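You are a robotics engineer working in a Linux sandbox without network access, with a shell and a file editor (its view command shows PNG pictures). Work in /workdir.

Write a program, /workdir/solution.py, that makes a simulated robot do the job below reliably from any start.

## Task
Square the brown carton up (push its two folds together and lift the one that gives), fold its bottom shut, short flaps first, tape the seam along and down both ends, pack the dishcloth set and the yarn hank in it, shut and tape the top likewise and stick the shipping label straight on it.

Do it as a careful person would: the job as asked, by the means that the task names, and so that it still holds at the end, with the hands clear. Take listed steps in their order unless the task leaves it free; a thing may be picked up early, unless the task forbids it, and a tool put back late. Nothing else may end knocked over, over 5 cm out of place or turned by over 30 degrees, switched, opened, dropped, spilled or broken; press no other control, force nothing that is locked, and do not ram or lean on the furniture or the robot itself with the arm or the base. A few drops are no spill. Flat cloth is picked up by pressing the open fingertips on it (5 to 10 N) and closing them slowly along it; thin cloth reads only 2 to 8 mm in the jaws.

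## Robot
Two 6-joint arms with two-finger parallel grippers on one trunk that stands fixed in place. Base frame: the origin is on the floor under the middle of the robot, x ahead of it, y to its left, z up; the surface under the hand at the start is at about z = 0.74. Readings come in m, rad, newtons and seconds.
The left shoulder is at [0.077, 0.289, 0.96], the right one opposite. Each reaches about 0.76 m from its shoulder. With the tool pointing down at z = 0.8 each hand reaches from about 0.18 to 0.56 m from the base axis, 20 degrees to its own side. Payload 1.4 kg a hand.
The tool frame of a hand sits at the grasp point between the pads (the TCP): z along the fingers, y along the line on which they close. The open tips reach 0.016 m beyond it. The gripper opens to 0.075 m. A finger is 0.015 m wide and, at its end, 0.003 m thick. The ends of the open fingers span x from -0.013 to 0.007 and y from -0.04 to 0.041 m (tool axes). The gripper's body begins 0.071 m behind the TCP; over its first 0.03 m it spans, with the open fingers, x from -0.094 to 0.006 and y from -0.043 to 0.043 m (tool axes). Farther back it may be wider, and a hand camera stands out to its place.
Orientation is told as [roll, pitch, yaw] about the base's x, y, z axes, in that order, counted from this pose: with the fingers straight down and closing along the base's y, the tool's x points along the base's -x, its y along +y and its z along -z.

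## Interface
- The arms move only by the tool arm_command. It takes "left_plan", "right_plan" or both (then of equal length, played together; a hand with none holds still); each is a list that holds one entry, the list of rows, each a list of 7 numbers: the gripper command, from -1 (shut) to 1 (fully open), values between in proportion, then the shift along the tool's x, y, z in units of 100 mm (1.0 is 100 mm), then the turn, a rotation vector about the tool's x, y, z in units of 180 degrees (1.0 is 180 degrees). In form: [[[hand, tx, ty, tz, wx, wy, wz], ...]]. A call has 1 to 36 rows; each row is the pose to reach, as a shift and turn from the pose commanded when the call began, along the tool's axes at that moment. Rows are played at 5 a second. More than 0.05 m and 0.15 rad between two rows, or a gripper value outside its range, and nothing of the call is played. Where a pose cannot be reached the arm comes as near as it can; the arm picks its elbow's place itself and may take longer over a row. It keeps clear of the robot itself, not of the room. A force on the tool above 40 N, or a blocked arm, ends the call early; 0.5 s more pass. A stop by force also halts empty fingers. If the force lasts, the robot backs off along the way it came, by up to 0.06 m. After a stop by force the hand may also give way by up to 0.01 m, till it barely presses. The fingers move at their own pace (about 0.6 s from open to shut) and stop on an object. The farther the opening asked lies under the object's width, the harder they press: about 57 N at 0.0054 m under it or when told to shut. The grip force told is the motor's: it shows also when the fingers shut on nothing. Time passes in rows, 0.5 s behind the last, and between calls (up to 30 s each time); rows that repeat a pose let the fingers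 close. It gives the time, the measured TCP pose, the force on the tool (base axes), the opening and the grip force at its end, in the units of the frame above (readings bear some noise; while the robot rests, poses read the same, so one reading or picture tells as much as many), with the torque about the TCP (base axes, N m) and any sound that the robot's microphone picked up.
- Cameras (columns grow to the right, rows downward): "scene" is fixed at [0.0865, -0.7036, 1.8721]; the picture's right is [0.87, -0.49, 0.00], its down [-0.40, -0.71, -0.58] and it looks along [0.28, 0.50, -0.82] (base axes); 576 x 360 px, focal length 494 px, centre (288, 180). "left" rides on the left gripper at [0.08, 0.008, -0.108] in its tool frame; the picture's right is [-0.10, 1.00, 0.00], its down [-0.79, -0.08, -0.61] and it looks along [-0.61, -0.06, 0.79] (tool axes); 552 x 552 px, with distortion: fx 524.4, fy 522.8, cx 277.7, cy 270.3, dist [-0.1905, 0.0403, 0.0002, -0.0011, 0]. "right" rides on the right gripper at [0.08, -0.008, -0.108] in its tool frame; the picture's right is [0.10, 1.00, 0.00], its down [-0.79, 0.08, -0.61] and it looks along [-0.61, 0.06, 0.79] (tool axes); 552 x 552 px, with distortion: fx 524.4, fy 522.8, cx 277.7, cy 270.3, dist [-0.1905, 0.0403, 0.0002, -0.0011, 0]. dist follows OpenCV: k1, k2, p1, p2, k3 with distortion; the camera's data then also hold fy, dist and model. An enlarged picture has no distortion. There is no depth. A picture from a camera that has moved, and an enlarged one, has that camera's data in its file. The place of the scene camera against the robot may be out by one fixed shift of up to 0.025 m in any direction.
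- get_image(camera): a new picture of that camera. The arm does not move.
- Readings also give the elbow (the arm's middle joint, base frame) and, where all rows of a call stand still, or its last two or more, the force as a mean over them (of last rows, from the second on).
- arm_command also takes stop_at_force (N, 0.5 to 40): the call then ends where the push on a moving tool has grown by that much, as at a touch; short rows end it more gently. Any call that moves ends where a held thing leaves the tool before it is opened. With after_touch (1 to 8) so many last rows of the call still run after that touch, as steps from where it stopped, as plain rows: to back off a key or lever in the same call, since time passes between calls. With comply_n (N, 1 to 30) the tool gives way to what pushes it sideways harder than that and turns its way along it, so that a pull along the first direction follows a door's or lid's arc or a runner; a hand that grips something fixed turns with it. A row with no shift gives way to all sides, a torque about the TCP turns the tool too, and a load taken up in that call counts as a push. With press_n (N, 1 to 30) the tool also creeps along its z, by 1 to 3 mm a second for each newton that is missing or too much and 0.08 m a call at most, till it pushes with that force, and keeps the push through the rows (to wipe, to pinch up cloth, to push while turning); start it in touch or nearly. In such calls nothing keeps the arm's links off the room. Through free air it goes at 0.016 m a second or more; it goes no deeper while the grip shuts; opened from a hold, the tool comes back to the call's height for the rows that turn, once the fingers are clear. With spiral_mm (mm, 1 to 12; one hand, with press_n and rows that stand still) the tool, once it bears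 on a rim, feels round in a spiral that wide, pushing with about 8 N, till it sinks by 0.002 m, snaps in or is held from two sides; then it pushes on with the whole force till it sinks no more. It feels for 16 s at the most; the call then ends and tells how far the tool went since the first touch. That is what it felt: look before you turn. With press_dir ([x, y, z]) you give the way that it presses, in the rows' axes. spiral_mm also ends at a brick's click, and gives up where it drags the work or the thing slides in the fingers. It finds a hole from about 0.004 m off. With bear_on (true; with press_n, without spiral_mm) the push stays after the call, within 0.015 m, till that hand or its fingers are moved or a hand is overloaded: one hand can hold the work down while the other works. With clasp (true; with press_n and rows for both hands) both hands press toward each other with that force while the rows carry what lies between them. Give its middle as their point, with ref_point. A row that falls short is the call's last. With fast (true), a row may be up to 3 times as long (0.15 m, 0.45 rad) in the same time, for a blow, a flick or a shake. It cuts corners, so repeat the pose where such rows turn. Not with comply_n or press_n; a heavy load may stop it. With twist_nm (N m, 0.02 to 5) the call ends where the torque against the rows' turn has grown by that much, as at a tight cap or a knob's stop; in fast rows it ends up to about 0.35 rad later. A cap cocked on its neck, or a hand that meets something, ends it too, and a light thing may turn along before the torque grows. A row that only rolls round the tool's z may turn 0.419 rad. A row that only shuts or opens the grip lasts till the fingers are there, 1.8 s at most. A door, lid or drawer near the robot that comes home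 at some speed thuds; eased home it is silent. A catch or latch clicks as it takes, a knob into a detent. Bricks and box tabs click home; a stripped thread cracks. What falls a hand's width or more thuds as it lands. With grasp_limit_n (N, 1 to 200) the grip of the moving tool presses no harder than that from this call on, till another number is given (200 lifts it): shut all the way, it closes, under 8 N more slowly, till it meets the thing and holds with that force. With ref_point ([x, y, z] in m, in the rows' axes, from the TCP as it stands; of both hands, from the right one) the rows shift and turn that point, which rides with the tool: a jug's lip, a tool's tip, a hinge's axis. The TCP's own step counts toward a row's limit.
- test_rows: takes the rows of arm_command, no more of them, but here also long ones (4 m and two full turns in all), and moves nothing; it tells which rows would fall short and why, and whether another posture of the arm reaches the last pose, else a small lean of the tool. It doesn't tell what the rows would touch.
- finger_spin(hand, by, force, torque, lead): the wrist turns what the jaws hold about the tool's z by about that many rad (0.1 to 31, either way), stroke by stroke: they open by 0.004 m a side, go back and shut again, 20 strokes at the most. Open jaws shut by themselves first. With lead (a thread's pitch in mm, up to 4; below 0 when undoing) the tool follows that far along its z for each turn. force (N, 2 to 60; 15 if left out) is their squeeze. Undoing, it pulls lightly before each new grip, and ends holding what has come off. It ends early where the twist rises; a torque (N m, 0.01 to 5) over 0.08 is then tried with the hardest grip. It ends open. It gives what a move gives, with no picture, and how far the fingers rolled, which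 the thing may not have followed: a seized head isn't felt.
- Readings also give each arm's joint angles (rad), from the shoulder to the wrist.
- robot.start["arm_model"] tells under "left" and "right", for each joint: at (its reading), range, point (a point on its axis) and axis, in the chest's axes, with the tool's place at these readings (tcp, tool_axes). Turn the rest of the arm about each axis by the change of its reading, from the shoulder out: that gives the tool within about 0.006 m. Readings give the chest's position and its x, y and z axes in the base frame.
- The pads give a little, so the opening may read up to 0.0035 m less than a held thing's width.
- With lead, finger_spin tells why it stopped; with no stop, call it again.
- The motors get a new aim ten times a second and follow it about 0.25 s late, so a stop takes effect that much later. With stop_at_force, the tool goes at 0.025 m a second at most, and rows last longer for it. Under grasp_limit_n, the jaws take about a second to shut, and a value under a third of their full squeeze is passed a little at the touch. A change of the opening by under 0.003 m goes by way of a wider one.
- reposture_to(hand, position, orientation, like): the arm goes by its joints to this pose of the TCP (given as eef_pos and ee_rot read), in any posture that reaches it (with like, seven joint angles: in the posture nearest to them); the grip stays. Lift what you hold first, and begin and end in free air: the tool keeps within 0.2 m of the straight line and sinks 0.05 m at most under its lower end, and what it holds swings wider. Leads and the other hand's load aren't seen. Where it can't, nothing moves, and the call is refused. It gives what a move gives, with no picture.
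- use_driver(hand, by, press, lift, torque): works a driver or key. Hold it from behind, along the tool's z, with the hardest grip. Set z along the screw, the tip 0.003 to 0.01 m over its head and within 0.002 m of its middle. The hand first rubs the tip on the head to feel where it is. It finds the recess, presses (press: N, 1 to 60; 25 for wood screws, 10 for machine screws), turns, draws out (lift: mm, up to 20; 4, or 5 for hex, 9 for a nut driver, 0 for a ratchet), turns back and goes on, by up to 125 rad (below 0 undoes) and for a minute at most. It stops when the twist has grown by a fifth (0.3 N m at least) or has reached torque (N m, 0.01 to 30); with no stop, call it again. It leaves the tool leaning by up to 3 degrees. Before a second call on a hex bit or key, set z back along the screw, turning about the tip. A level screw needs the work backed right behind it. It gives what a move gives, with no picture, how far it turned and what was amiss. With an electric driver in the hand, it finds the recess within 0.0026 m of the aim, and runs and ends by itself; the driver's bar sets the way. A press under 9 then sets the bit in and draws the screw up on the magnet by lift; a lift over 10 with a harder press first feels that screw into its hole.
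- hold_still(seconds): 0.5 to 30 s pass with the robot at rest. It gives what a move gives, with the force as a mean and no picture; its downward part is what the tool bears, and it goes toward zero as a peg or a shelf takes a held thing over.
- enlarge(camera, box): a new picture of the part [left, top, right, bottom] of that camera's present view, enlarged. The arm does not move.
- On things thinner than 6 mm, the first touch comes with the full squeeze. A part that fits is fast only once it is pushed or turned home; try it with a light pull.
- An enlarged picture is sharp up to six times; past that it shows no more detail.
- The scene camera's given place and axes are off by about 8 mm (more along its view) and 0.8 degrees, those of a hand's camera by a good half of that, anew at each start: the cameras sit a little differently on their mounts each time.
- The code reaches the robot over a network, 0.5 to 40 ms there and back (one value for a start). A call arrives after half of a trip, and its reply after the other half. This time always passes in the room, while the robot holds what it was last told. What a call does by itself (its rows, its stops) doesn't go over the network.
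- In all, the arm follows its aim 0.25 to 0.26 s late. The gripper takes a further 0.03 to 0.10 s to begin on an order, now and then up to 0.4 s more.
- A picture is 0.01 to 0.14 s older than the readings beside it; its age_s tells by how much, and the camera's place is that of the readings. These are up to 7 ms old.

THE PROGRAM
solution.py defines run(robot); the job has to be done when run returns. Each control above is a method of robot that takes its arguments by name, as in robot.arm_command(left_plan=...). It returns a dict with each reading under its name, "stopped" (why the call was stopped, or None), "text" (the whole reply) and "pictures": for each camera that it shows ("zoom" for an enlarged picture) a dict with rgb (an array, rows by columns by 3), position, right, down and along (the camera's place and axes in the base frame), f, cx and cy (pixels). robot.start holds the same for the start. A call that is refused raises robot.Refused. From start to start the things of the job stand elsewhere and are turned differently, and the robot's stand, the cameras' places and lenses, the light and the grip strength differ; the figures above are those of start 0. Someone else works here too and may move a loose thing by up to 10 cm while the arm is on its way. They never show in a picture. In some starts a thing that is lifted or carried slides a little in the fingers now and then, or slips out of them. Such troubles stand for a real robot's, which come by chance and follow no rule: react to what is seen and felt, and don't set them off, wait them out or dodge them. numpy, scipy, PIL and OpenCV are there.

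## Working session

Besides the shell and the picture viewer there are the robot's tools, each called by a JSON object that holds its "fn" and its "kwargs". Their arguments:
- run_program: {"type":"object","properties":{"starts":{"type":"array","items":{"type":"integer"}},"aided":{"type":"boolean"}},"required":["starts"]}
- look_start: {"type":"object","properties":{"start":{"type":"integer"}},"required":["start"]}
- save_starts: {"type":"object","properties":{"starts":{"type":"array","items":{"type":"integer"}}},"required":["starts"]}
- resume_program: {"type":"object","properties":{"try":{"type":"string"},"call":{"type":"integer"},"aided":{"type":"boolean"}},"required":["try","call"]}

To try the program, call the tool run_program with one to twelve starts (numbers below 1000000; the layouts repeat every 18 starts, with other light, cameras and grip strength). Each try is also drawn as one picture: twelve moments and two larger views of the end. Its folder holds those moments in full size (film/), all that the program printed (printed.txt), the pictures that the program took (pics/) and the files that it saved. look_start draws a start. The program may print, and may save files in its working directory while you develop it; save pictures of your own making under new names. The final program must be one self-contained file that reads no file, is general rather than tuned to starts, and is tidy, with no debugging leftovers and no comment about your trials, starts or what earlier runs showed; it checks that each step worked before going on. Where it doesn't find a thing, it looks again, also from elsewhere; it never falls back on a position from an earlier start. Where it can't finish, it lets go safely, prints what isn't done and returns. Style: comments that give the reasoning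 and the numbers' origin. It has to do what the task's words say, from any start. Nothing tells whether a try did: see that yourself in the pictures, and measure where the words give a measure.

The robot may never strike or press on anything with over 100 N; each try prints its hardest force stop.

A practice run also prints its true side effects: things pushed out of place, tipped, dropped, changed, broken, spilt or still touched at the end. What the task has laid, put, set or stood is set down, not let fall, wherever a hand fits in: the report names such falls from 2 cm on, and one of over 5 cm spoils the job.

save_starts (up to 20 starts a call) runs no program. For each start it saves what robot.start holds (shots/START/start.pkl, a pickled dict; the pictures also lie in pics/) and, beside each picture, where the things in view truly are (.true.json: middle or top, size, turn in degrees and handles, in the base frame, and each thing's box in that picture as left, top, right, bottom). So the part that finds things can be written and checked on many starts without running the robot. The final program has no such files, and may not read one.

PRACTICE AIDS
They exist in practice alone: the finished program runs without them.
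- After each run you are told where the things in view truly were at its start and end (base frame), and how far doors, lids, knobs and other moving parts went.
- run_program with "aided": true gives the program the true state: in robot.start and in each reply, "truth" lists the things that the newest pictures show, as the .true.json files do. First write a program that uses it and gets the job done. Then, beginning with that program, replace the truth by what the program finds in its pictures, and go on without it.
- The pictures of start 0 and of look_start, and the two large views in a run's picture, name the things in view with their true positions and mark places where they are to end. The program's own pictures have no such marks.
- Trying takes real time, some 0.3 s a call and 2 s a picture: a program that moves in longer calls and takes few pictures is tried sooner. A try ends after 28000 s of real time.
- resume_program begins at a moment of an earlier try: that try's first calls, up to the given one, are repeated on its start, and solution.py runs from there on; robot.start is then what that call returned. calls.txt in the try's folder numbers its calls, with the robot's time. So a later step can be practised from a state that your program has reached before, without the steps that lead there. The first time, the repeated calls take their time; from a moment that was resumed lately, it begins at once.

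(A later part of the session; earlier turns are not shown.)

```bash
cd /workdir && cat src/1_geometry.py src/3_things.py
```

```text
"""Make up a flat carton, tape its bottom, pack it, tape its top and label it.

Lengths are in metres and forces in newtons. Joint angles are in radians, all
other angles in degrees. A pose is a 4 x 4 matrix in the base frame.
"""
import re
from contextlib import suppress
from dataclasses import dataclass
from functools import partial
from itertools import product

import cv2
import numpy as np
from scipy.ndimage import binary_fill_holes
from scipy.optimize import least_squares, minimize
from scipy.spatial import cKDTree
from scipy.spatial.transform import Rotation

LEFT, RIGHT = "left", "right"
SIDE, OTHER = {LEFT: 1, RIGHT: -1}, {LEFT: RIGHT, RIGHT: LEFT}
TABLE = 0.74
WIDE = 0.075  # the jaws' full opening


class Setback(Exception):
    """A step did not have the effect that it should have had."""


# ------------------------------------------------------------------ geometry

def at(x=0.0, y=0.0, z=0.0):
    pose = np.eye(4)
    pose[:3, 3] = x, y, z
    return pose


def about(axis, degrees):
    """A turn about a coordinate axis; an array of angles gives a stack."""
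    angle = np.radians(degrees)
    pose = np.zeros(angle.shape + (4, 4)) + np.eye(4)
    i, j = (axis + 1) % 3, (axis + 2) % 3
    pose[..., i, i] = pose[..., j, j] = np.cos(angle)
    pose[..., j, i] = np.sin(angle)
    pose[..., i, j] = -np.sin(angle)
    return pose


def rx(degrees):
    return about(0, degrees)


def ry(degrees):
    return about(1, degrees)


def rz(degrees):
    return about(2, degrees)


inverse = np.linalg.inv


def length(vectors):
    return np.linalg.norm(vectors, axis=-1)


def apply(pose, points):
    return np.asarray(points, float) @ pose[:3, :3].T + pose[:3, 3]


def on_table(x, y, yaw=0.0):
    return at(x, y, TABLE) @ rz(yaw)


def yaw_of(pose):
    return np.degrees(np.arctan2(pose[1, 0], pose[0, 0]))


def wrap(degrees, period=360):
    return (degrees + period / 2) % period - period / 2


def apart(a, b):
    return length(a[:3, 3] - b[:3, 3])


def turn_between(a, b):
    """The rotation vector (rad) from pose a to pose b, in a's axes."""
    return Rotation.from_matrix(a[:3, :3].T @ b[:3, :3]).as_rotvec()


def blend(a, b, share):
    pose = a + share * (b - a)
    step = Rotation.from_rotvec(share * turn_between(a, b))
    pose[:3, :3] = a[:3, :3] @ step.as_matrix()
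    return pose


def nudged(shift, turn):
    """A pose from a shift and a rotation vector (rad)."""
    pose = at(*shift)
    pose[:3, :3] = Rotation.from_rotvec(turn).as_matrix()
    return pose


def corners(xs, ys, zs):
    return np.array(list(product(xs, ys, zs)), float)


DOWN = np.diag([-1.0, 1.0, -1.0, 1.0])  # the tool at roll = pitch = yaw = 0
TIP = np.array([-0.003, 0.0, 0.016])  # the middle of the fingers' ends


def tool_at(x, y, z, heading=0.0, lean=0.0, roll=0.0, spin=0.0):
    """The TCP's pose. From straight down, the fingers lean to point toward
    the heading, roll to point to its left, and spin about their own axis."""
    return at(x, y, z) @ rz(heading) @ ry(-lean) @ rx(roll) @ rz(spin) @ DOWN


def tips_at(*place, **angles):
    """As tool_at, but it is the fingers' ends that come to the place."""
    return tool_at(*place, **angles) @ at(*-TIP)


def from_end(hand, x, out, z, slant, lean=0.0, camera=1):
    """Fingers that come in from the hand's own end of the carton, slanted
    inward and closing across it, with their ends `out` from its middle. The
    hand's camera is on the inner side (1) or the outer one (-1)."""
    side = SIDE[hand]
    return tips_at(x, side * out, z, lean=lean, roll=-side * slant,
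                   spin=90 * side * camera)


# ------------------------------------------------------------- the arm model

# Link lengths and joint ranges are those of robot.start["arm_model"].
LOWEST = np.array([-2.583, -1.536, 0.035, -1.536, 0.035, -2.059])
HIGHEST = np.array([3.019, 2.059, 3.054, 1.536, 3.107, 2.059])
UPPER_ARM, FOREARM, FOREARM_RISE, WRIST = 0.264, 0.245, 0.06, 0.074
SHOULDER_OUT = 0.02
WRIST_TO_TCP = np.array([0.044, 0.0, 0.1663])
# Measured: a motor's torque over its deflection (N m / rad), and how far
# friction makes it trail its aim while it moves (rad).
STIFFNESS = np.array([80.0, 80.0, 80.0, 14.0, 12.0, 10.0])
TRAIL = np.array([0.006, 0.011, 0.010, 0.007, 0.009, 0.009])
# Measured with the cameras: what the readings miss. Behind the motors, the
# joints flex (rad / N m), have play (rad), and sag under a level link (rad).
FLEX = np.array([0.001, 0.001, 0.001, 0.008, 0.008, 0.008])
PLAY = np.array([0.0027, 0.0007, 0.0005, 0.0003, 0.0009, 0.0007])
SAG = np.array([0.008, 0.005, 0.009])


def mount(hand):
    return np.array([0.06, 0.3 * SIDE[hand], 0.96])


def bearing(hand, point):
    """The direction from an arm's mount to a point."""
    x, y = point[:2] - mount(hand)[:2]
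    return np.degrees(np.arctan2(y, x))


def links(hand, joints):
    """The poses of upper arm, forearm, wrist and tool."""
    side, q = SIDE[hand], np.degrees(np.moveaxis(joints, -1, 0))
    upper = at(*mount(hand)) @ rz(-side * q[0]) @ at(SHOULDER_OUT) @ ry(q[1])
    fore = upper @ at(z=UPPER_ARM) @ ry(q[2] - 90)
    wrist = fore @ at(FOREARM, 0, FOREARM_RISE) @ ry(q[3])
    tool = (wrist @ at(WRIST) @ rz(side * (q[4] - 90)) @ rx(-side * q[5])
            @ ry(90) @ at(*WRIST_TO_TCP))
    return upper, fore, wrist, tool


def tool_of(hand, joints):
    return links(hand, joints)[3]


def joints_of(hand, poses, zero=0.0):
    """The joint angles for poses, and how far (rad) they stay from the limits
    of range and reach; that is negative for a pose out of reach. The limits
    hold both for the joints and for their readings, which are `zero` less."""
    side, poses = SIDE[hand], np.asarray(poses)
    centre = poses[..., :3, 3] - poses[..., :3, :3] @ WRIST_TO_TCP
    x, y, z = np.moveaxis(centre - mount(hand), -1, 0)
    swing = np.arctan2(y, x)
    rest = rz(-np.degrees(swing)) @ poses @ ry(-90)
    pitch = np.arctan2(-rest[..., 2, 0], rest[..., 0, 0])
    yaw = np.arcsin(np.clip(rest[..., 1, 0], -1, 1))
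    roll = np.arctan2(-rest[..., 1, 2], rest[..., 1, 1])
    out = np.hypot(x, y) - SHOULDER_OUT - WRIST * np.cos(pitch)
    up = z + WRIST * np.sin(pitch)
    a, b, span = UPPER_ARM, np.hypot(FOREARM, FOREARM_RISE), np.hypot(out, up)
    bend = np.arccos(np.clip((span**2 - a**2 - b**2) / (2 * a * b), -1, 1))
    shoulder = (np.arctan2(out, up)
                - np.arctan2(b * np.sin(bend), a + b * np.cos(bend)))
    elbow = bend + np.arctan2(FOREARM_RISE, FOREARM)
    joints = np.stack([-side * swing, shoulder, elbow,
                       pitch - shoulder - elbow + np.pi / 2,
                       np.pi / 2 + side * yaw, -side * roll], -1)
    spare = np.minimum(joints - LOWEST - np.maximum(zero, 0),
                       HIGHEST + np.minimum(zero, 0) - joints).min(-1)
    return joints, np.minimum(spare, 10 * (a + b - span))


def torques(hand, joints, point, force):
    """The joint torques with which a point of the tool exerts a force."""
    nudge = 1e-5
    tools = tool_of(hand, joints + nudge * np.eye(7, 6))
    places = (tools @ np.append(point, 1))[:, :3]
    return (places[:6] - places[6]) @ force / nudge


# The arm's bulk as balls (x, y, z, radius) on its links, from the gripper's
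# given spans and from pictures of the arm. A finger is a wedge.
UPPER_ARM_BALLS = [(0, 0, z, 0.045) for z in (0.1, 0.155, 0.21, 0.264)]
FOREARM_BALLS = [(x, 0, 0.06, 0.04) for x in (0.03, 0.085, 0.14, 0.195, 0.245)]
WRIST_BALLS = [(0.03, 0, 0.04, 0.035), (0.074, 0, 0.06, 0.04)]
PALM_BALLS = (
    [(x, y, -0.088, 0.017) for x in (-0.012, -0.076) for y in (-0.03, 0, 0.03)]
    + [(-0.044, 0, z, 0.033) for z in (-0.115, -0.145, -0.175)]
    + [(0.015, 0, -0.11, 0.008), (0.045, 0, -0.11, 0.008),
       (0.08, 0, -0.11, 0.02)])
ARM_BALLS = len(UPPER_ARM_BALLS + FOREARM_BALLS + WRIST_BALLS + PALM_BALLS)
FINGER_BALLS = np.array(
    [(-0.003, 0.002, 0.012, 0.004), (-0.006, 0.002, -0.005, 0.006)]
    + [(x, 0.005, -0.028, 0.008) for x in (-0.003, -0.022)]
    + [(x, 0.01, -0.05, 0.011) for x in (-0.005, -0.028, -0.05)]
    + [(x, 0.016, -0.07, 0.014) for x in (-0.008, -0.033, -0.058, -0.082)])


def finger_balls(opening):
    finger = FINGER_BALLS + (0, opening / 2, 0, 0)
    return np.vstack([finger, finger * (1, -1, 1, 1)])


def place_balls(poses, balls):
    """Balls given in a frame, at each of that frame's poses."""
    balls = np.asarray(balls, float)
    points = np.column_stack([balls[:, :3], np.ones(len(balls))])
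    placed = points @ np.swapaxes(poses, -1, -2)
    placed[..., 3] = balls[:, 3]
    return placed


@dataclass
class Block:
    """A box in a frame of its own, between two opposite corners."""
    frame: np.ndarray
    low: tuple
    high: tuple

    def distance(self, points):
        """How far points are outside of it (negative inside)."""
        local = apply(inverse(self.frame), points)
        beyond = np.maximum(self.low - local, local - self.high)
        return length(np.maximum(beyond, 0)) + np.minimum(beyond.max(-1), 0)

    def points(self, count):
        """A grid through it, with so many points along each edge."""
        return apply(self.frame, corners(*np.linspace(self.low, self.high, count).T))

    def gap(self, balls):
        return (self.distance(balls[..., :3]) - balls[..., 3]).min(-1)


def gap_between(balls, others):
    spans = length(balls[..., :, None, :3] - others[..., None, :, :3])
    return (spans - balls[..., :, None, 3] - others[..., None, :, 3]).min((-2, -1))


# ---------------------------------------------------------------- the things

# The carton, as measured. Its frame lies on the table under the middle of its
# walls, with y along its length and pointing to the left.
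LONG, BROAD, FLAP, BOARD = 0.22, 0.15, 0.075, 0.0035
END = LONG / 2 + BOARD  # from the middle to an end wall's outer face
SLOT = 0.109  # from the middle to a long flap's end
HINGE = 0.0765  # from the middle to a long flap's hinge
DEEP = 0.101  # a long wall, from hinge to hinge
TUBE = DEEP / 2 + FLAP  # half of the carton with all of its flaps straight
TOP_UP, BOTTOM_UP = 0.103, 0.178  # the height of the face that is being shut
TAPE = 0.024  # half of the tape's width


def tube(angle):
    """The carton on its side, its end walls at an angle to the table: 0 is
    flat, 90 square. Like every shape here, a list of convex parts."""
    lower = corners((-TUBE, TUBE), (-LONG / 2, LONG / 2), (0, BOARD))
    upper = lower + apply(rx(-angle), (0, -BROAD, 0)) + (0, 0, BOARD)
    return [lower, upper] + [
        apply(at(0, way * LONG / 2, BOARD) @ rx(-angle),
              corners((BOARD - TUBE, TUBE - BOARD), (-BROAD, 0), (0, way * BOARD)))
        for way in (-1, 1)]


def lying_shut():
    """The square carton on its side, with its far flaps shut."""
    parts = [np.minimum(wall, (DEEP / 2, 1, 1)) for wall in tube(90)]
    return parts + [corners((DEEP / 2 + BOARD,), (-SLOT, SLOT), (BOARD, BROAD + BOARD))]


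def standing(height, short=0.0, near=0.0, far=0.0):
    """The standing carton with its upper flaps folded in by these angles."""
    floor = corners((-HINGE, HINGE), (-SLOT, SLOT), (0,))
    parts = [floor] if height == TOP_UP else []
    for way, angle in ((-1, near), (1, far)):
        parts += [
            corners((way * (HINGE + 0.002),), (-SLOT, SLOT), (0, height - 0.002)),
            corners((-BROAD / 2, BROAD / 2), (way * END,), (BOARD, height - 0.006)),
            apply(at(way * HINGE, 0, height - 0.001) @ ry(-way * angle),
                  corners((-0.002, 0.002), (-SLOT, SLOT), (0, FLAP))),
            apply(at(0, way * (END - 0.002), height - 0.005) @ rx(way * short),
                  corners((-BROAD / 2, BROAD / 2), (-0.002, 0.002), (0, FLAP)))]
    return parts


def drum(x, y, radius, heights):
    angles = np.linspace(0, 2 * np.pi, 20, endpoint=False)
    return np.array([(x + radius * np.cos(a), y + radius * np.sin(a), z)
                     for a in angles for z in heights])


@dataclass
class Thing:
    """Something that lies on the table, in a frame on the table."""
    hand: str  # the hand on whose side it is kept
    blocks: tuple  # boxes round it, each as two corners
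    looks: tuple  # (colour, shape) pairs; the first one places it exactly
    symmetry: int = 360  # the turn after which it looks the same


FLAT, CLOTHS, YARN = "carton", "dishcloth set", "yarn hank"
GUN, LABEL = "tape gun", "label"
# The gun lies on its side plate; its x runs from the handle's middle to the nose.
ROLLER, ROLLER_RADIUS = (0.235, -0.0335, 0.029), 0.012
ROLL, ROLL_RADIUS = (0.13, 0.0255, 0.029), 0.054
# The label's half sizes and height. Its x runs from its free edge into the
# feeder, whose dark top shows on its other three sides.
LABEL_LONG, LABEL_BROAD, LABEL_HIGH = 0.057, 0.038, 0.075
FLAT_HIGH = 0.0125  # the flat carton's upper face
FOLD = -LONG / 2 - BROAD - 0.004  # the flat carton's right fold

THINGS = {
    FLAT: Thing(
        LEFT, [((-TUBE, FOLD, 0), (TUBE, END, FLAT_HIGH))],
        [("board", [np.vstack(tube(2))])]),
    CLOTHS: Thing(
        LEFT, [((-0.095, -0.0275, 0), (0.095, 0.0275, 0.05))],
        [("mint", [corners((-0.095, 0.095), (-0.0275, 0.0275), (0.05,))]),
         ("wheels", [corners((0.012, 0.068), (-0.014, 0.014), (0.05,))]),
         ("ink", [corners((-0.088, -0.004), (-0.014, 0.014), (0.05,))])]),
    YARN: Thing(
        LEFT, [((-0.094, -0.026, 0), (0.094, 0.026, 0.052))],
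        [("purple", [apply(at(z=0.026) @ ry(90), drum(0, 0, 0.022, ends))
                     for ends in ((-0.085, -0.022), (0.022, 0.085))])], 180),
    GUN: Thing(
        RIGHT, [((-0.06, -0.012, 0), (0.06, 0.012, 0.045)),
                ((0.06, -0.046, 0), (0.247, 0.08, 0.058))],
        [("red", [corners((-0.06, 0.06), (-0.011, 0.011), (0.015, 0.043))]),
         ("red", [drum(*ROLL[:2], 0.036, (0.055,))])]),
    LABEL: Thing(
        RIGHT, [((-0.036, -0.061, 0), (0.086, 0.061, LABEL_HIGH)),
                ((-LABEL_LONG, -LABEL_BROAD, 0.07), (0, LABEL_BROAD, LABEL_HIGH))],
        [("white", [corners((-LABEL_LONG, LABEL_LONG),
                            (-LABEL_BROAD, LABEL_BROAD), (LABEL_HIGH,))]),
         ("black", [corners(xs, ys, (LABEL_HIGH,)) for xs, ys in (
             ((-0.025, 0.08), (0.043, 0.056)), ((-0.025, 0.08), (-0.056, -0.043)),
             ((0.062, 0.08), (-0.05, 0.05)))])]),
}
```

```bash
cd /workdir && cat src/2_arms.py
```

```text
# -------------------------------------------------------------------- motion

ROWS_PER_SECOND, ROWS_PER_CALL = 5, 36
ROW_SHIFT, ROW_TURN = 0.047, 0.14  # just inside what one row may do
AIR = 0.03  # kept round a travelling arm: it covers sag and cut corners


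@dataclass
class Load:
    """What a hand holds, in the tool's axes."""
    balls: tuple = ()
    weight: float = 0.0
    middle: tuple = (0.0, 0.0, 0.0)
    contact: tuple = (0.0, 0.0, 0.0)  # where the hand's push acts


class Arms:
    """Moves the arms. They are soft, so a push is had by commanding each
    joint as far beyond its aim as the torque for that push deflects it."""

    def __init__(self, robot):
        self.robot, self.reply = robot, robot.start
        self.zero = {hand: np.zeros(6) for hand in SIDE}  # joints at reading 0
        self.shift = dict.fromkeys(SIDE, at())  # of the mounts, from the model's
        self.sense = {hand: np.zeros(6) for hand in SIDE}  # their last way
        self.torque = {hand: np.zeros(6) for hand in SIDE}
        self.push = {hand: np.zeros(3) for hand in SIDE}
        self.aim = {hand: self.pose(hand) for hand in SIDE}
        self.sent = {hand: self.reading(hand) for hand in SIDE}
        self.home = {hand: self.joints(hand) for hand in SIDE}
        self.unsure = set(SIDE)  # hands whose commanded pose is only guessed
        self.idle = set(SIDE)  # hands that may be sent out of the other's way
        self.jaws = {hand: WIDE for hand in SIDE}
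        self.load = {hand: Load() for hand in SIDE}
        self.heard = ""
        self.chance = np.random.default_rng(0)
        # The obstacles by name. The robot's own are the beam under the arms
        # (as far out as test_rows keeps the hands), its mast and the mounts.
        self.room = {
            "table": [Block(at(), (-1, -2, 0), (2, 2, TABLE))],
            "robot": [Block(at(), (-0.3, -0.5, 0), (0.145, 0.5, 0.9)),
                      Block(at(), (-0.3, -0.1, 0), (0.03, 0.1, 2))]
            + [Block(at(*mount(hand)), (-0.05, -0.05, -0.1), (0.05, 0.05, 0.0))
               for hand in SIDE]}

    # ---- readings

    def reading(self, hand):
        roll, pitch, yaw = np.degrees(self.reply[hand + "_ee_rot"])
        return (at(*self.reply[hand + "_eef_pos"])
                @ rz(yaw) @ ry(pitch) @ rx(roll) @ DOWN)

    def unread(self, hand, joints):
        """How far the joints truly are beyond their readings."""
        sag = np.r_[0, SAG * np.sin(np.cumsum(joints[1:4])), 0, 0]
        return (self.zero[hand] + sag - FLEX * self.torque[hand]
                - PLAY * self.sense[hand])

    def corrected(self, hand, reading):
        joints = joints_of(hand, reading)[0]
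        return self.shift[hand] @ tool_of(hand, joints + self.unread(hand, joints))

    def pose(self, hand):
        return self.corrected(hand, self.reading(hand))

    def solve(self, hand, poses):
        """As joints_of, for the arm as it has been calibrated."""
        return joints_of(hand, inverse(self.shift[hand]) @ poses, self.zero[hand])

    def nearest(self, hand, pose):
        """A pose within the joints' ranges. Where need be, it keeps the fingers'
        place and gives up some of their direction."""
        low = LOWEST + np.maximum(self.zero[hand], 0) + 0.02
        high = HIGHEST + np.minimum(self.zero[hand], 0) - 0.02
        for _ in range(8):
            joints, spare = self.solve(hand, pose)
            if spare > 0.015:
                break
            near = tool_of(hand, np.clip(joints, low, high))
            pose = at(*(pose - near)[:3, 3]) @ near
        return pose

    def adjust(self, hand, zero, shift):
        joints = self.solve(hand, self.aim[hand])[0]
        self.zero[hand] = self.zero[hand] + zero
        self.shift[hand] = self.shift[hand] @ shift
        self.aim[hand] = self.shift[hand] @ tool_of(hand, joints + zero)

    def tips(self, hand, frame=at()):
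        """Where the fingers' ends are, in a frame."""
        return apply(inverse(frame) @ self.pose(hand), TIP)

    def opening(self, hand):
        return self.reply[hand + "_gripper_width"]

    def joints(self, hand):
        return joints_of(hand, self.aim[hand])[0]

    # ---- straight moves

    def move(self, paths=None, push=None, jaws=None, speed=0.12, dwell=0.0):
        """Take hands along poses (as many for one as for the other) while
        their pushes change to the given ones. A hand that moves and is given
        no push ends with none."""
        paths, push, jaws = dict(paths or {}), dict(push or {}), jaws or {}
        self.jaws.update(jaws)
        for hand in {*push, *jaws} - set(paths):
            paths[hand] = self.aim[hand]
            push.setdefault(hand, self.push[hand])
        self.idle -= set(paths)
        count = max(np.size(path) // 16 for path in paths.values())
        stops = {hand: zip(np.broadcast_to(path, (count, 4, 4)).copy(),
                           np.zeros((count, 3)) + push.get(hand, 0.0))
                 for hand, path in paths.items()}
        rows = [{hand: (self.aim[hand], self.push[hand]) for hand in paths}]
        for _ in range(count):
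            goal = {hand: next(stops[hand]) for hand in paths}
            rows += self._subdivide(rows[-1], goal, speed)
        rows += rows[-1:] * round(dwell * ROWS_PER_SECOND)
        commands = [{hand: self._command(hand, *row[hand]) for hand in paths}
                    for row in rows[1:]]
        self._run(commands)

    def _run(self, commands, jolts=1, cuts=6):
        """Play commands. A call also ends at a row that the robot cuts short to
        keep clear of itself, and when a chattering fingertip trips the force
        limit for an instant; a few times, the rest is played all the same."""
        rows = [{hand: self.sent[hand] for hand in commands[0]}]
        for goal in commands:
            last = rows[-1]
            steps = 1 + int(max(
                max(apart(last[h], goal[h]) / ROW_SHIFT,
                    length(turn_between(last[h], goal[h])) / ROW_TURN) for h in goal))
            rows += [{h: blend(last[h], goal[h], (i + 1) / steps) for h in goal}
                     for i in range(steps)]
        played = self._play(rows[1:1 + ROWS_PER_CALL])
        stopped, rest = self.reply["stopped"], rows[1 + played:]
        if stopped and jolts and "force" in stopped:
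            self._run(rows[played:], jolts - 1, cuts)
        elif stopped or rest and not cuts:
            for hand in rows[0]:
                self.aim[hand], self.push[hand] = self.pose(hand), np.zeros(3)
            raise Setback(stopped or "the robot is in its own way")
        elif rest:
            self._run(rest, jolts, cuts - (played < ROWS_PER_CALL))

    def lower(self, hand, depth):
        """Go down, by a depth at most, till something holds the hand up."""
        for _ in range(round(depth / 0.008)):
            self.move({hand: at(z=-0.008) @ self.aim[hand]})
            if self.pose(hand)[2, 3] > self.aim[hand][2, 3] + 0.005:
                return True
        return False

    def back_off(self, hand):
        """Stop pushing, let go of what is only pinched, and draw back."""
        empty = not self.load[hand].weight
        self.move(push={hand: 0.0}, dwell=0.4,
                  jaws={hand: max(self.jaws[hand], 0.015)} if empty else None)
        way = [at(z=0.3 * back) @ self.aim[hand] @ at(z=-back) for back in np.r_[0:0.06:7j]]
        clear = self.gaps(hand, joints_of(hand, way)[0]).min(1) >= min(
            self.gaps(hand, self.joints(hand)).min(), 0.01)
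        self.move({hand: way[np.flatnonzero(clear & (self.solve(hand, way)[1] > 0)).max(initial=0)]},
                  speed=0.05)

    def shut(self, hand, force):
        """Shut a hand on something, pressing no harder than a force."""
        self.jaws[hand] = 0
        self._play([{hand: self.sent[hand]}] * 7, grasp_limit_n=force)

    @staticmethod
    def _subdivide(start, goal, speed):
        """Rows that keep to the speed, to 0.12 rad and to 3 N a row."""
        ends = {hand: start[hand] + goal[hand] for hand in goal}
        steps = 1 + int(max(
            max(apart(a, b) * ROWS_PER_SECOND / speed,
                length(turn_between(a, b)) / 0.12, length(g - f) / 3)
            for a, f, b, g in ends.values()))
        return [{hand: (blend(a, b, share), f + share * (g - f))
                 for hand, (a, f, b, g) in ends.items()}
                for share in np.arange(1, steps + 1) / steps]

    def _command(self, hand, pose, push):
        """The pose to command so that the hand gets to `pose` and pushes."""
        pose = self.nearest(hand, pose)
        (before, joints), load = self.solve(hand, [self.aim[hand], pose])[0], self.load[hand]
        moved = (joints - before) / TRAIL
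        self.sense[hand] = np.clip(self.sense[hand] + 1.5 * moved, -1, 1)
        self.aim[hand], self.push[hand] = pose, push
        self.torque[hand] = (torques(hand, joints, load.contact, push)
                             + torques(hand, joints, load.middle, (0, 0, load.weight)))
        joints = (joints - self.unread(hand, joints) + TRAIL * self.sense[hand]
                  + self.torque[hand] / STIFFNESS)
        return tool_of(hand, np.clip(joints, LOWEST + 0.003, HIGHEST - 0.003))

    def _play(self, commands, **options):
        """One call of arm_command; returns the number of rows that it began."""
        plans = {}
        for hand in commands[0]:
            start, grip = self.sent[hand], 2 * self.jaws[hand] / WIDE - 1
            plans[hand + "_plan"] = [[
                np.r_[grip, 10 * (inverse(start) @ row[hand])[:3, 3],
                      turn_between(start, row[hand]) / np.pi].tolist()
                for row in commands]]
        self.reply = self.robot.arm_command(**plans, **options)
        self.heard += str(self.reply.get("heard", ""))
        text = self.reply["text"]
        ended = re.search(r"stopped in row (\d+)|as the arm can: row (\d+)", text)
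        played = min(int(ended[ended.lastindex]), len(commands)) if ended else len(commands)
        for hand, last in commands[played - 1].items():
            before = commands[played - 2][hand] if played > 1 else self.sent[hand]
            short = re.search(hand + r" hand out of reach.*short by (\S+) m and (\S+) rad", text)
            if self.reply["stopped"]:
                last = self.reading(hand)
            elif short:
                step = apart(before, last) + 0.2 * length(turn_between(before, last))
                missing = float(short[1]) + 0.2 * float(short[2])
                last = blend(last, before, missing / max(step, missing, 1e-6))
            if short or self.reply["stopped"]:
                self.unsure.add(hand)
            self.sent[hand] = last
        return played

    def _anchor(self, hand):
        """Rows count from the commanded pose, which no reading tells. Only
        reposture_to sets it outright, so it is sent where the hand is."""
        pose, reading = self.pose(hand), self.reading(hand)
        try:
            self.reply = self.robot.reposture_to(
                hand=hand, position=list(self.reply[hand + "_eef_pos"]),
                orientation=list(self.reply[hand + "_ee_rot"]),
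                like=list(self.reply[hand + "_joint angles"]))
        except self.robot.Refused:
            return
        self.aim[hand], self.sent[hand] = pose, reading
        self.unsure.discard(hand)

    # ---- keeping clear

    def bulk(self, hand, joints=None, opening=None):
        """The balls of an arm, then those of its fingers and its load, for one
        posture or many."""
        frames = links(hand, self.joints(hand) if joints is None else joints)
        opening = self.jaws[hand] if opening is None else opening
        held = [*PALM_BALLS, *finger_balls(opening), *self.load[hand].balls]
        parts = UPPER_ARM_BALLS, FOREARM_BALLS, WRIST_BALLS, held
        return np.concatenate(list(map(place_balls, frames, parts)), -2)

    def gaps(self, hand, joints, opening=None, touching=()):
        """The air between an arm and each obstacle. Its fingers and its load
        do not count against what they are meant to be touching, and the other
        arm does not count at all if it is named as "arm" there."""
        balls = self.bulk(hand, joints, opening)
        gaps = [block.gap(balls[..., :ARM_BALLS if name in touching else None, :])
                for name, blocks in self.room.items() for block in blocks]
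        if "arm" not in touching:
            gaps.append(gap_between(balls, self.bulk(OTHER[hand])))
        return np.stack(gaps, -1)

    def ease(self, hand, poses, opening=None, touching=()):
        """How easily an arm takes all of these poses: 1 with 0.3 rad in every
        joint and 0.03 m of air to spare, below 0 if it cannot take them."""
        joints = joints_of(hand, poses)[0]
        ease = min(self.solve(hand, poses)[1].min() / 0.3, 1)
        if ease < -1:
            return ease - 10
        if OTHER[hand] in self.idle:
            touching = (*touching, "arm")
        return min(ease, self.gaps(hand, joints, opening, touching).min() / AIR)

    def choose(self, hand, options, poses_of, opening=None, touching=(),
               cost=lambda *option: 0.0):
        """The option (a tuple) whose poses come easiest, less their cost. The
        last fifth of the ease counts five times."""
        def merit(option):
            ease = self.ease(hand, poses_of(*option), opening, touching)
            return ease + 4 * min(ease - 0.2, 0) - cost(*option)
        return max(options, key=merit)

    def travel(self, hand, pose, opening=None):
        """Go to a pose through free air, by the joints and round obstacles."""
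        if hand in self.unsure:
            self._anchor(hand)
        opening = self.jaws[hand] if opening is None else opening
        goal, other = joints_of(hand, self.nearest(hand, pose))[0], OTHER[hand]
        if other in self.idle:
            balls = self.bulk(hand, goal)
            self.park(other, lambda bulk: 10 * max(0.1 - gap_between(balls, bulk), 0))
        route = self._route(hand, goal, max(opening, self.jaws[hand]))
        self.move({hand: tool_of(hand, route)}, jaws={hand: opening}, speed=0.22)

    def park(self, hand, nuisance):
        """Leave an arm idle, and draw it in if its bulk is then less of a nuisance."""
        now = self.joints(hand)

        def cost(joints):
            tight = self.gaps(hand, joints).min() < AIR / 2
            return nuisance(self.bulk(hand, joints)) + tight + 0.005 * length(joints - now)

        best = min([now] + [np.array([swing, *bent, np.pi / 2, now[5]])
                            for swing in np.arange(-1.2, 0.7, 0.3) for bent in DRAWN_IN], key=cost)
        idle, self.idle = self.idle | {hand}, set()
        if best is not now:
            self.travel(hand, tool_of(hand, best))
        self.idle = idle

    def _route(self, hand, goal, opening):
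        """The straight way if it is clear; else a detour, found by moving two
        waypoints about at random and keeping what improves it."""
        start = self.joints(hand)
        air = np.minimum(self.gaps(hand, np.array([start, goal]), opening), AIR)
        stride = np.array([0.08, 0.08, 0.08, 0.11, 0.11, 0.11])  # rad a row

        def rate(waypoints):
            stops = [start, *waypoints, goal]
            route = np.vstack([
                np.linspace(a, b, 2 + int(length((b - a) / stride)))[1:]
                for a, b in zip(stops, stops[1:])])
            # Where it is tight at an end, the air asked for grows from there.
            grown = 0.004 * np.arange(len(route))[:, None]
            asked = np.minimum(air[0] + grown, air[1] + grown[::-1])
            lack = np.minimum(asked, AIR) - self.gaps(hand, route, opening)
            lack = max(lack.max() - 0.002, 0)
            way = length(np.diff(stops, axis=0) / stride).sum()
            return 5000 * lack + way, lack, route

        _, lack, route = rate([])
        if not lack:
            return route
        waypoints = np.linspace(start, goal, 4)[1:3]
        best, chance = rate(waypoints), self.chance
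        for count in range(600):
            if count > 150 and not best[1]:
                break
            change = chance.normal(size=(chance.integers(1, 3), 6))
            change *= chance.choice([0.1, 0.3, 0.6]) * (chance.random(6) < 0.6)
            trial = np.clip(waypoints + change, ROAM_LOW, ROAM_HIGH)
            rated = rate(trial)
            if rated[0] < best[0]:
                best, waypoints = rated, trial
        return best[2]


# Detours stay in front of the robot, the only part of the room that is seen.
ROAM_LOW = np.array([-1.3, -0.6, 0.5, -1.45, 0.15, -2.0])
ROAM_HIGH = np.array([1.3, 1.4, 2.8, 1.45, 3.0, 2.0])
DRAWN_IN = (0.0, 1.5, 1.3), (-0.45, 1.8, 1.4), (-0.45, 1.2, 1.3)  # shoulder, elbow, wrist
```

```bash
cd /workdir && cat src/4_sight.py
```

```text
# --------------------------------------------------------------------- sight

def above(values, level, blur=0.03):
    """0 well below a level, 1 well above it."""
    return np.clip(0.5 + (values - level) / (2 * blur), 0, 1)


def disc(radius):
    size = 2 * max(int(round(radius)), 1) + 1
    return cv2.getStructuringElement(cv2.MORPH_ELLIPSE, (size, size))


def paint(size, outlines):
    """A mask of the convex hulls of these sets of pixel positions."""
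    mask = np.zeros(size, np.uint8)
    for pixels in outlines:
        hull = cv2.convexHull(np.int32(16 * np.clip(pixels, -9999, 9999)))
        cv2.fillConvexPoly(mask, hull, 1, shift=4)
    return mask


def given_pose(picture):
    """The camera's frame (right, down, along) as the picture's data tell it."""
    axes = np.transpose([picture[key] for key in ("right", "down", "along")])
    return nudged(picture["position"], Rotation.from_matrix(axes).as_rotvec())


class View:
    """One picture. Colours are logarithms of channel ratios, counted from
    the green table's: that takes out the exposure and the colour cast."""

    def __init__(self, picture, pose, tint):
        rgb = picture["rgb"]
        self.size = rgb.shape[:2]
        self.pose, self.origin, self.axes = pose, pose[:3, 3], pose[:3, :3].T
        self.focal = picture["f"]
        self.centre = np.array([picture["cx"], picture["cy"]])
        if "dist" in picture:
            lens = np.diag([self.focal, picture["fy"], 1.0])
            lens[:2, 2] = self.centre
            rgb = cv2.undistort(rgb, lens, np.array(picture["dist"], float))
        rgb = cv2.GaussianBlur(rgb.astype(np.float32), (0, 0), 1)
        r, g, b = np.moveaxis(np.log(rgb + 4), -1, 0)
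        tones = np.stack([r - g, g - b, g], -1)
        green = (r - g < 0.05) & (abs(2 * g - r - b - 0.25) < 0.11) & (g > 4.2)
        enough = tint is None or green.mean() > 0.08
        self.tint = np.median(tones[green], 0) if enough else tint
        self.red, self.yellow, self.light = np.moveaxis(tones - self.tint, -1, 0)
        self.open = np.ones(self.size, np.float32)  # 0 where something hides it

    def pixels(self, points):
        local = (points - self.origin) @ self.axes.T
        depth = np.maximum(local[..., 2:], 0.02)
        return self.centre + self.focal * local[..., :2] / depth

    def scale(self, point):
        """Pixels to the metre at a point."""
        return self.focal / max((point - self.origin) @ self.axes[2], 0.02)

    def hide(self, balls):
        for ball in balls:
            place = np.clip(self.pixels(ball[:3]), -9999, 9999)
            radius = (ball[3] + 0.012) * self.scale(ball[:3])
            cv2.circle(self.open, tuple(map(int, place)), int(radius), 0, -1)

    def colour(self, name):
        """How much each pixel has of a colour. Each level lies half way
        between that colour and its nearest neighbour in the scene."""
        red, yellow, light = self.red, self.yellow, self.light
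        green = yellow - red  # shade and the light's warmth leave this alone
        grey = above(-green, 0.08) * above(-red, -0.24) * above(yellow, -0.42)
        if name == "table":
            return above(-abs(green), -0.1) * above(-red, -0.15) * above(light, -1.2)
        if name == "board":
            return (above(red + yellow, 0.32, 0.06) * above(red, 0.15)
                    * above(green, -0.3))
        if name == "ink":  # darker than all round it, in strokes under 4 mm wide
            found = above(self.closed(light, 0.004) - light, 0.16, 0.05)
            return self.closed(found, 0.012)
        if name == "tape":
            return above(red, 0.25) * above(yellow - 0.6 * red, 0.27)
        if name == "red":
            return above(-green, 0.5, 0.1) * above(red + yellow, 0.25)
        if name == "purple":
            return above(-yellow, 0.36, 0.06) * above(red, 0.16)
        if name == "black":
            return grey * above(-light, 0.05, 0.1)
        if name == "white":
            found = grey * above(light, 0.0, 0.1)
        else:  # the lime and blue wheels on the dishcloth box
            found = np.maximum(above(green, 0.22) * above(-red, -0.05),
                               above(-red, 0.12) * above(-yellow, 0.2)) * above(light, -1.1, 0.1)
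        if name == "mint":  # that box: a bluer green than the table, or glaring
            mint = (above(-yellow, 0.04, 0.02) * above(-red, -0.04, 0.02)
                    * above(green, -0.2) * above(light, -0.5, 0.1))
            found = np.max([found, mint, above(light + self.tint[2], 5.52, 0.01)], 0)
        # Print is closed over: its strokes and gaps are under 12 mm wide.
        return self.closed(found, 0.012)

    def closed(self, image, width):
        """An image with its dips filled that are under a width, on the table."""
        depth = (TABLE - self.origin[2]) / min(self.axes[2, 2], -0.5)
        radius = np.clip(width / 2 * self.focal / depth, 3, 14)
        return cv2.morphologyEx(np.float32(image), cv2.MORPH_CLOSE, disc(radius))

    def sample(self, image, points, unseen=0.0):
        """An image's values where a grid of points is seen."""
        pixels = np.float32(self.pixels(points))
        values, seen = (cv2.remap(np.asarray(layer, np.float32), pixels, None,
                                  cv2.INTER_LINEAR) for layer in (image, self.open))
        return values * seen + unseen * (1 - seen)

    def marks(self, sheet):
        """The printed marks on a sheet (a frame's y-z plane): where their rays
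        meet it, and what they look like. The sheet is first mapped flat at
        1 mm a pixel, so that they look alike from everywhere."""
        ys, zs = np.arange(-0.28, 0.28, 0.001), np.arange(-0.03, 0.35, 0.001)
        grid = apply(sheet, corners((0,), ys, zs)).reshape(len(ys), len(zs), 3)
        flat = np.uint8(np.clip(160 + 110 * self.sample(self.light, grid), 0, 255))
        found, looks = cv2.SIFT_create(1500).detectAndCompute(flat, None)
        places = [(0, ys[0] + mark.pt[1] / 1000, zs[0] + mark.pt[0] / 1000)
                  for mark in found]
        return np.reshape(places, (-1, 3)), looks if found else np.zeros((0, 128), np.float32)

    def outline(self, frame, shape):
        return paint(self.size, [self.pixels(apply(frame, p)) for p in shape])

    def judge(self, frame, shape, image):
        """The share of a shape that can be seen, and the share of that which
        has the colour."""
        points = np.vstack([(2 * a + b) / 3 for part in shape for a in part for b in part])
        seen = self.outline(frame, shape) * self.open
        return (self.sample(self.open, apply(frame, [points])).mean(),
                (seen * image).sum() / max(seen.sum(), 1))

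    def overlap(self, frame, shape, image):
        """Intersection over union of a shape and the patches of a colour that
        it touches, as far as 0.03 m round it."""
        inside = self.outline(frame, shape) > 0
        _, labels = cv2.connectedComponents(np.uint8(image > 0.5))
        patches = np.isin(labels, labels[inside]) & (labels > 0)
        near = cv2.distanceTransform(np.uint8(~inside), cv2.DIST_L2, 3) < 0.03 * self.scale(frame[:3, 3])
        counted = near & (self.open > 0) & (patches | (self.light > -0.9))
        both, either = inside & patches & counted, (inside | patches) & counted
        return both.sum() / max(either.sum(), 1)

    def fit(self, frame, shape_of, image, angles=(), stride=0.01):
        """Shift and turn a frame on the table, and change the shape's angles,
        till the shape covers the most of a colour and the least else. Nearly
        black pixels (fingers, deep shade) count neither way."""
        worth = (image - (1 - image) * above(self.light, -0.9, 0.2)) * self.open
        worth = np.float32(worth).ravel()

        def unpack(x):
            moved = frame @ at(*x[:2] * stride) @ rz(400 * stride * x[2])
            return moved, np.add(angles, 10 * x[3:])

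        def cost(x):
            moved, bent = unpack(x)
            return -worth @ self.outline(moved, shape_of(*bent)).ravel()

        x = np.zeros(3 + len(angles))
        for size in (1.5, -1.0, 0.4):
            simplex = x + size * np.eye(len(x) + 1, len(x))
            x = minimize(cost, x, method="Nelder-Mead", options={
                "initial_simplex": simplex, "xatol": 0.03, "fatol": 1e9}).x
        return unpack(x)

    def search(self, thing, middle, reach):
        """The best place for a thing within a reach of a point: its colours
        are mapped as from above, and its plan is tried at every turn."""
        cell = 0.004
        half = int(length(np.array(thing.blocks)[..., :2]).max() / cell) + 5
        steps = cell * np.arange(-half - int(reach / cell), half + int(reach / cell) + 1)
        maps = []
        for name, shape in thing.looks:
            height = TABLE + np.vstack(shape)[:, 2].mean()
            grid = np.stack(np.broadcast_arrays(
                middle[0] + steps, middle[1] + steps[:, None], height), -1)
            maps.append(self.sample(self.colour(name), grid, unseen=0.2))
        best = -np.inf, None
        for yaw in range(0, thing.symmetry, 8):
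            score = 0
            for plan, (_, shape) in zip(maps, thing.looks):
                inner = paint((2 * half + 1,) * 2, [
                    half + apply(rz(yaw), part)[:, :2] / cell for part in shape])
                rim = cv2.dilate(inner, disc(5)) - cv2.dilate(inner, disc(1))
                stencil = np.float32(inner / inner.sum() - 0.6 * rim / rim.sum())
                score = score + cv2.matchTemplate(plan, stencil, cv2.TM_CCORR)
            _, top, _, (i, j) = cv2.minMaxLoc(score)
            if top > best[0]:
                best = top, on_table(middle[0] + steps[i + half],
                                     middle[1] + steps[j + half], yaw)
        return best[1]

    def snap(self, frame, top):
        """Bring a box onto the long edges in its picture. Its top is lighter
        than all round it; a side that faces the camera also shows a lower edge."""
        x, y, z = top.max(0)
        edge = corners(np.linspace(-x, x, 30), (y,), (z,))

        def step(frame, edge):
            points = apply(frame, [edge - (0, 0.002, 0), edge + (0, 0.002, 0)])
            inner, outer = self.sample(self.light, points, unseen=-9)
            return (inner - outer)[np.minimum(inner, outer) > -1.2]

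        def contrast(frame):
            total = 0
            for half in (frame, frame @ rz(180)):
                total += np.clip(step(half, edge), -0.1, 0.2).sum()
                if apply(inverse(half), self.origin)[1] > 2 * y:
                    total += np.minimum(abs(step(half, edge * (1, 1, 0))), 0.1).sum()
            return total

        shifts = sorted(np.arange(-0.03, 0.03, 0.0015), key=abs)
        return max((frame @ at(y=shift) @ rz(turn)
                    for shift, turn in product(shifts, range(-10, 11))), key=contrast)

    def find(self, name, middle, reach):
        """A thing's frame, or None if it does not show near a point."""
        return self.settle(name, self.search(THINGS[name], middle, reach))

    def settle(self, name, frame):
        """A thing's exact frame from a rough one, or None if it is not there."""
        looks = [(shape, self.colour(colour)) for colour, shape in THINGS[name].looks]
        shape, image = looks[0]
        if name == CLOTHS:  # its colour is too near the table's to place it by
            frame = self.centre_on(self.snap(frame, shape[0]), *looks[1])
            del looks[0]
        else:
            frame, _ = self.fit(frame, lambda: shape, image, stride=0.005)
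        if name == FLAT:
            frame = self._by_slots(frame)
        seen, match = np.transpose([self.judge(frame, *look) for look in looks])
        match = match[seen > 0.3]
        return frame if match.max(initial=0) > 0.5 and match.min() > 0.2 else None

    def centre_on(self, frame, shape, image):
        """Shift a frame along its x till a shape lies in the middle of a colour."""
        shifts = np.arange(-0.06, 0.061, 0.002)
        points = np.vstack(shape).mean(0) + corners(shifts, (-0.008, 0, 0.008), (0,))
        points = apply(frame, points).reshape(-1, 3, 3)
        shift = np.average(shifts, weights=self.sample(image, points).sum(1) + 1e-6)
        whole = self.sample(self.open, points)[abs(shifts - shift) < 0.03].all()
        return frame @ at(shift) if whole else frame

    def _by_slots(self, frame):
        """The flat carton's outline fits both ways round. The dark slots
        between its flaps tell which: they are nearer to the left fold."""
        def darkest(frame):
            xs = np.r_[-0.115:-0.06:12j, 0.06:0.115:12j]
            ys = LONG / 2 - BROAD + np.linspace(-0.015, 0.015, 21)
            points = apply(frame, corners(xs, ys, (0.012,))).reshape(24, 21, 3)
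            light = self.sample(self.light, points)
            return np.mean(light.min(1) - np.median(light, 1))
        return min(frame, frame @ at(y=-BROAD) @ rz(180), key=darkest)
```

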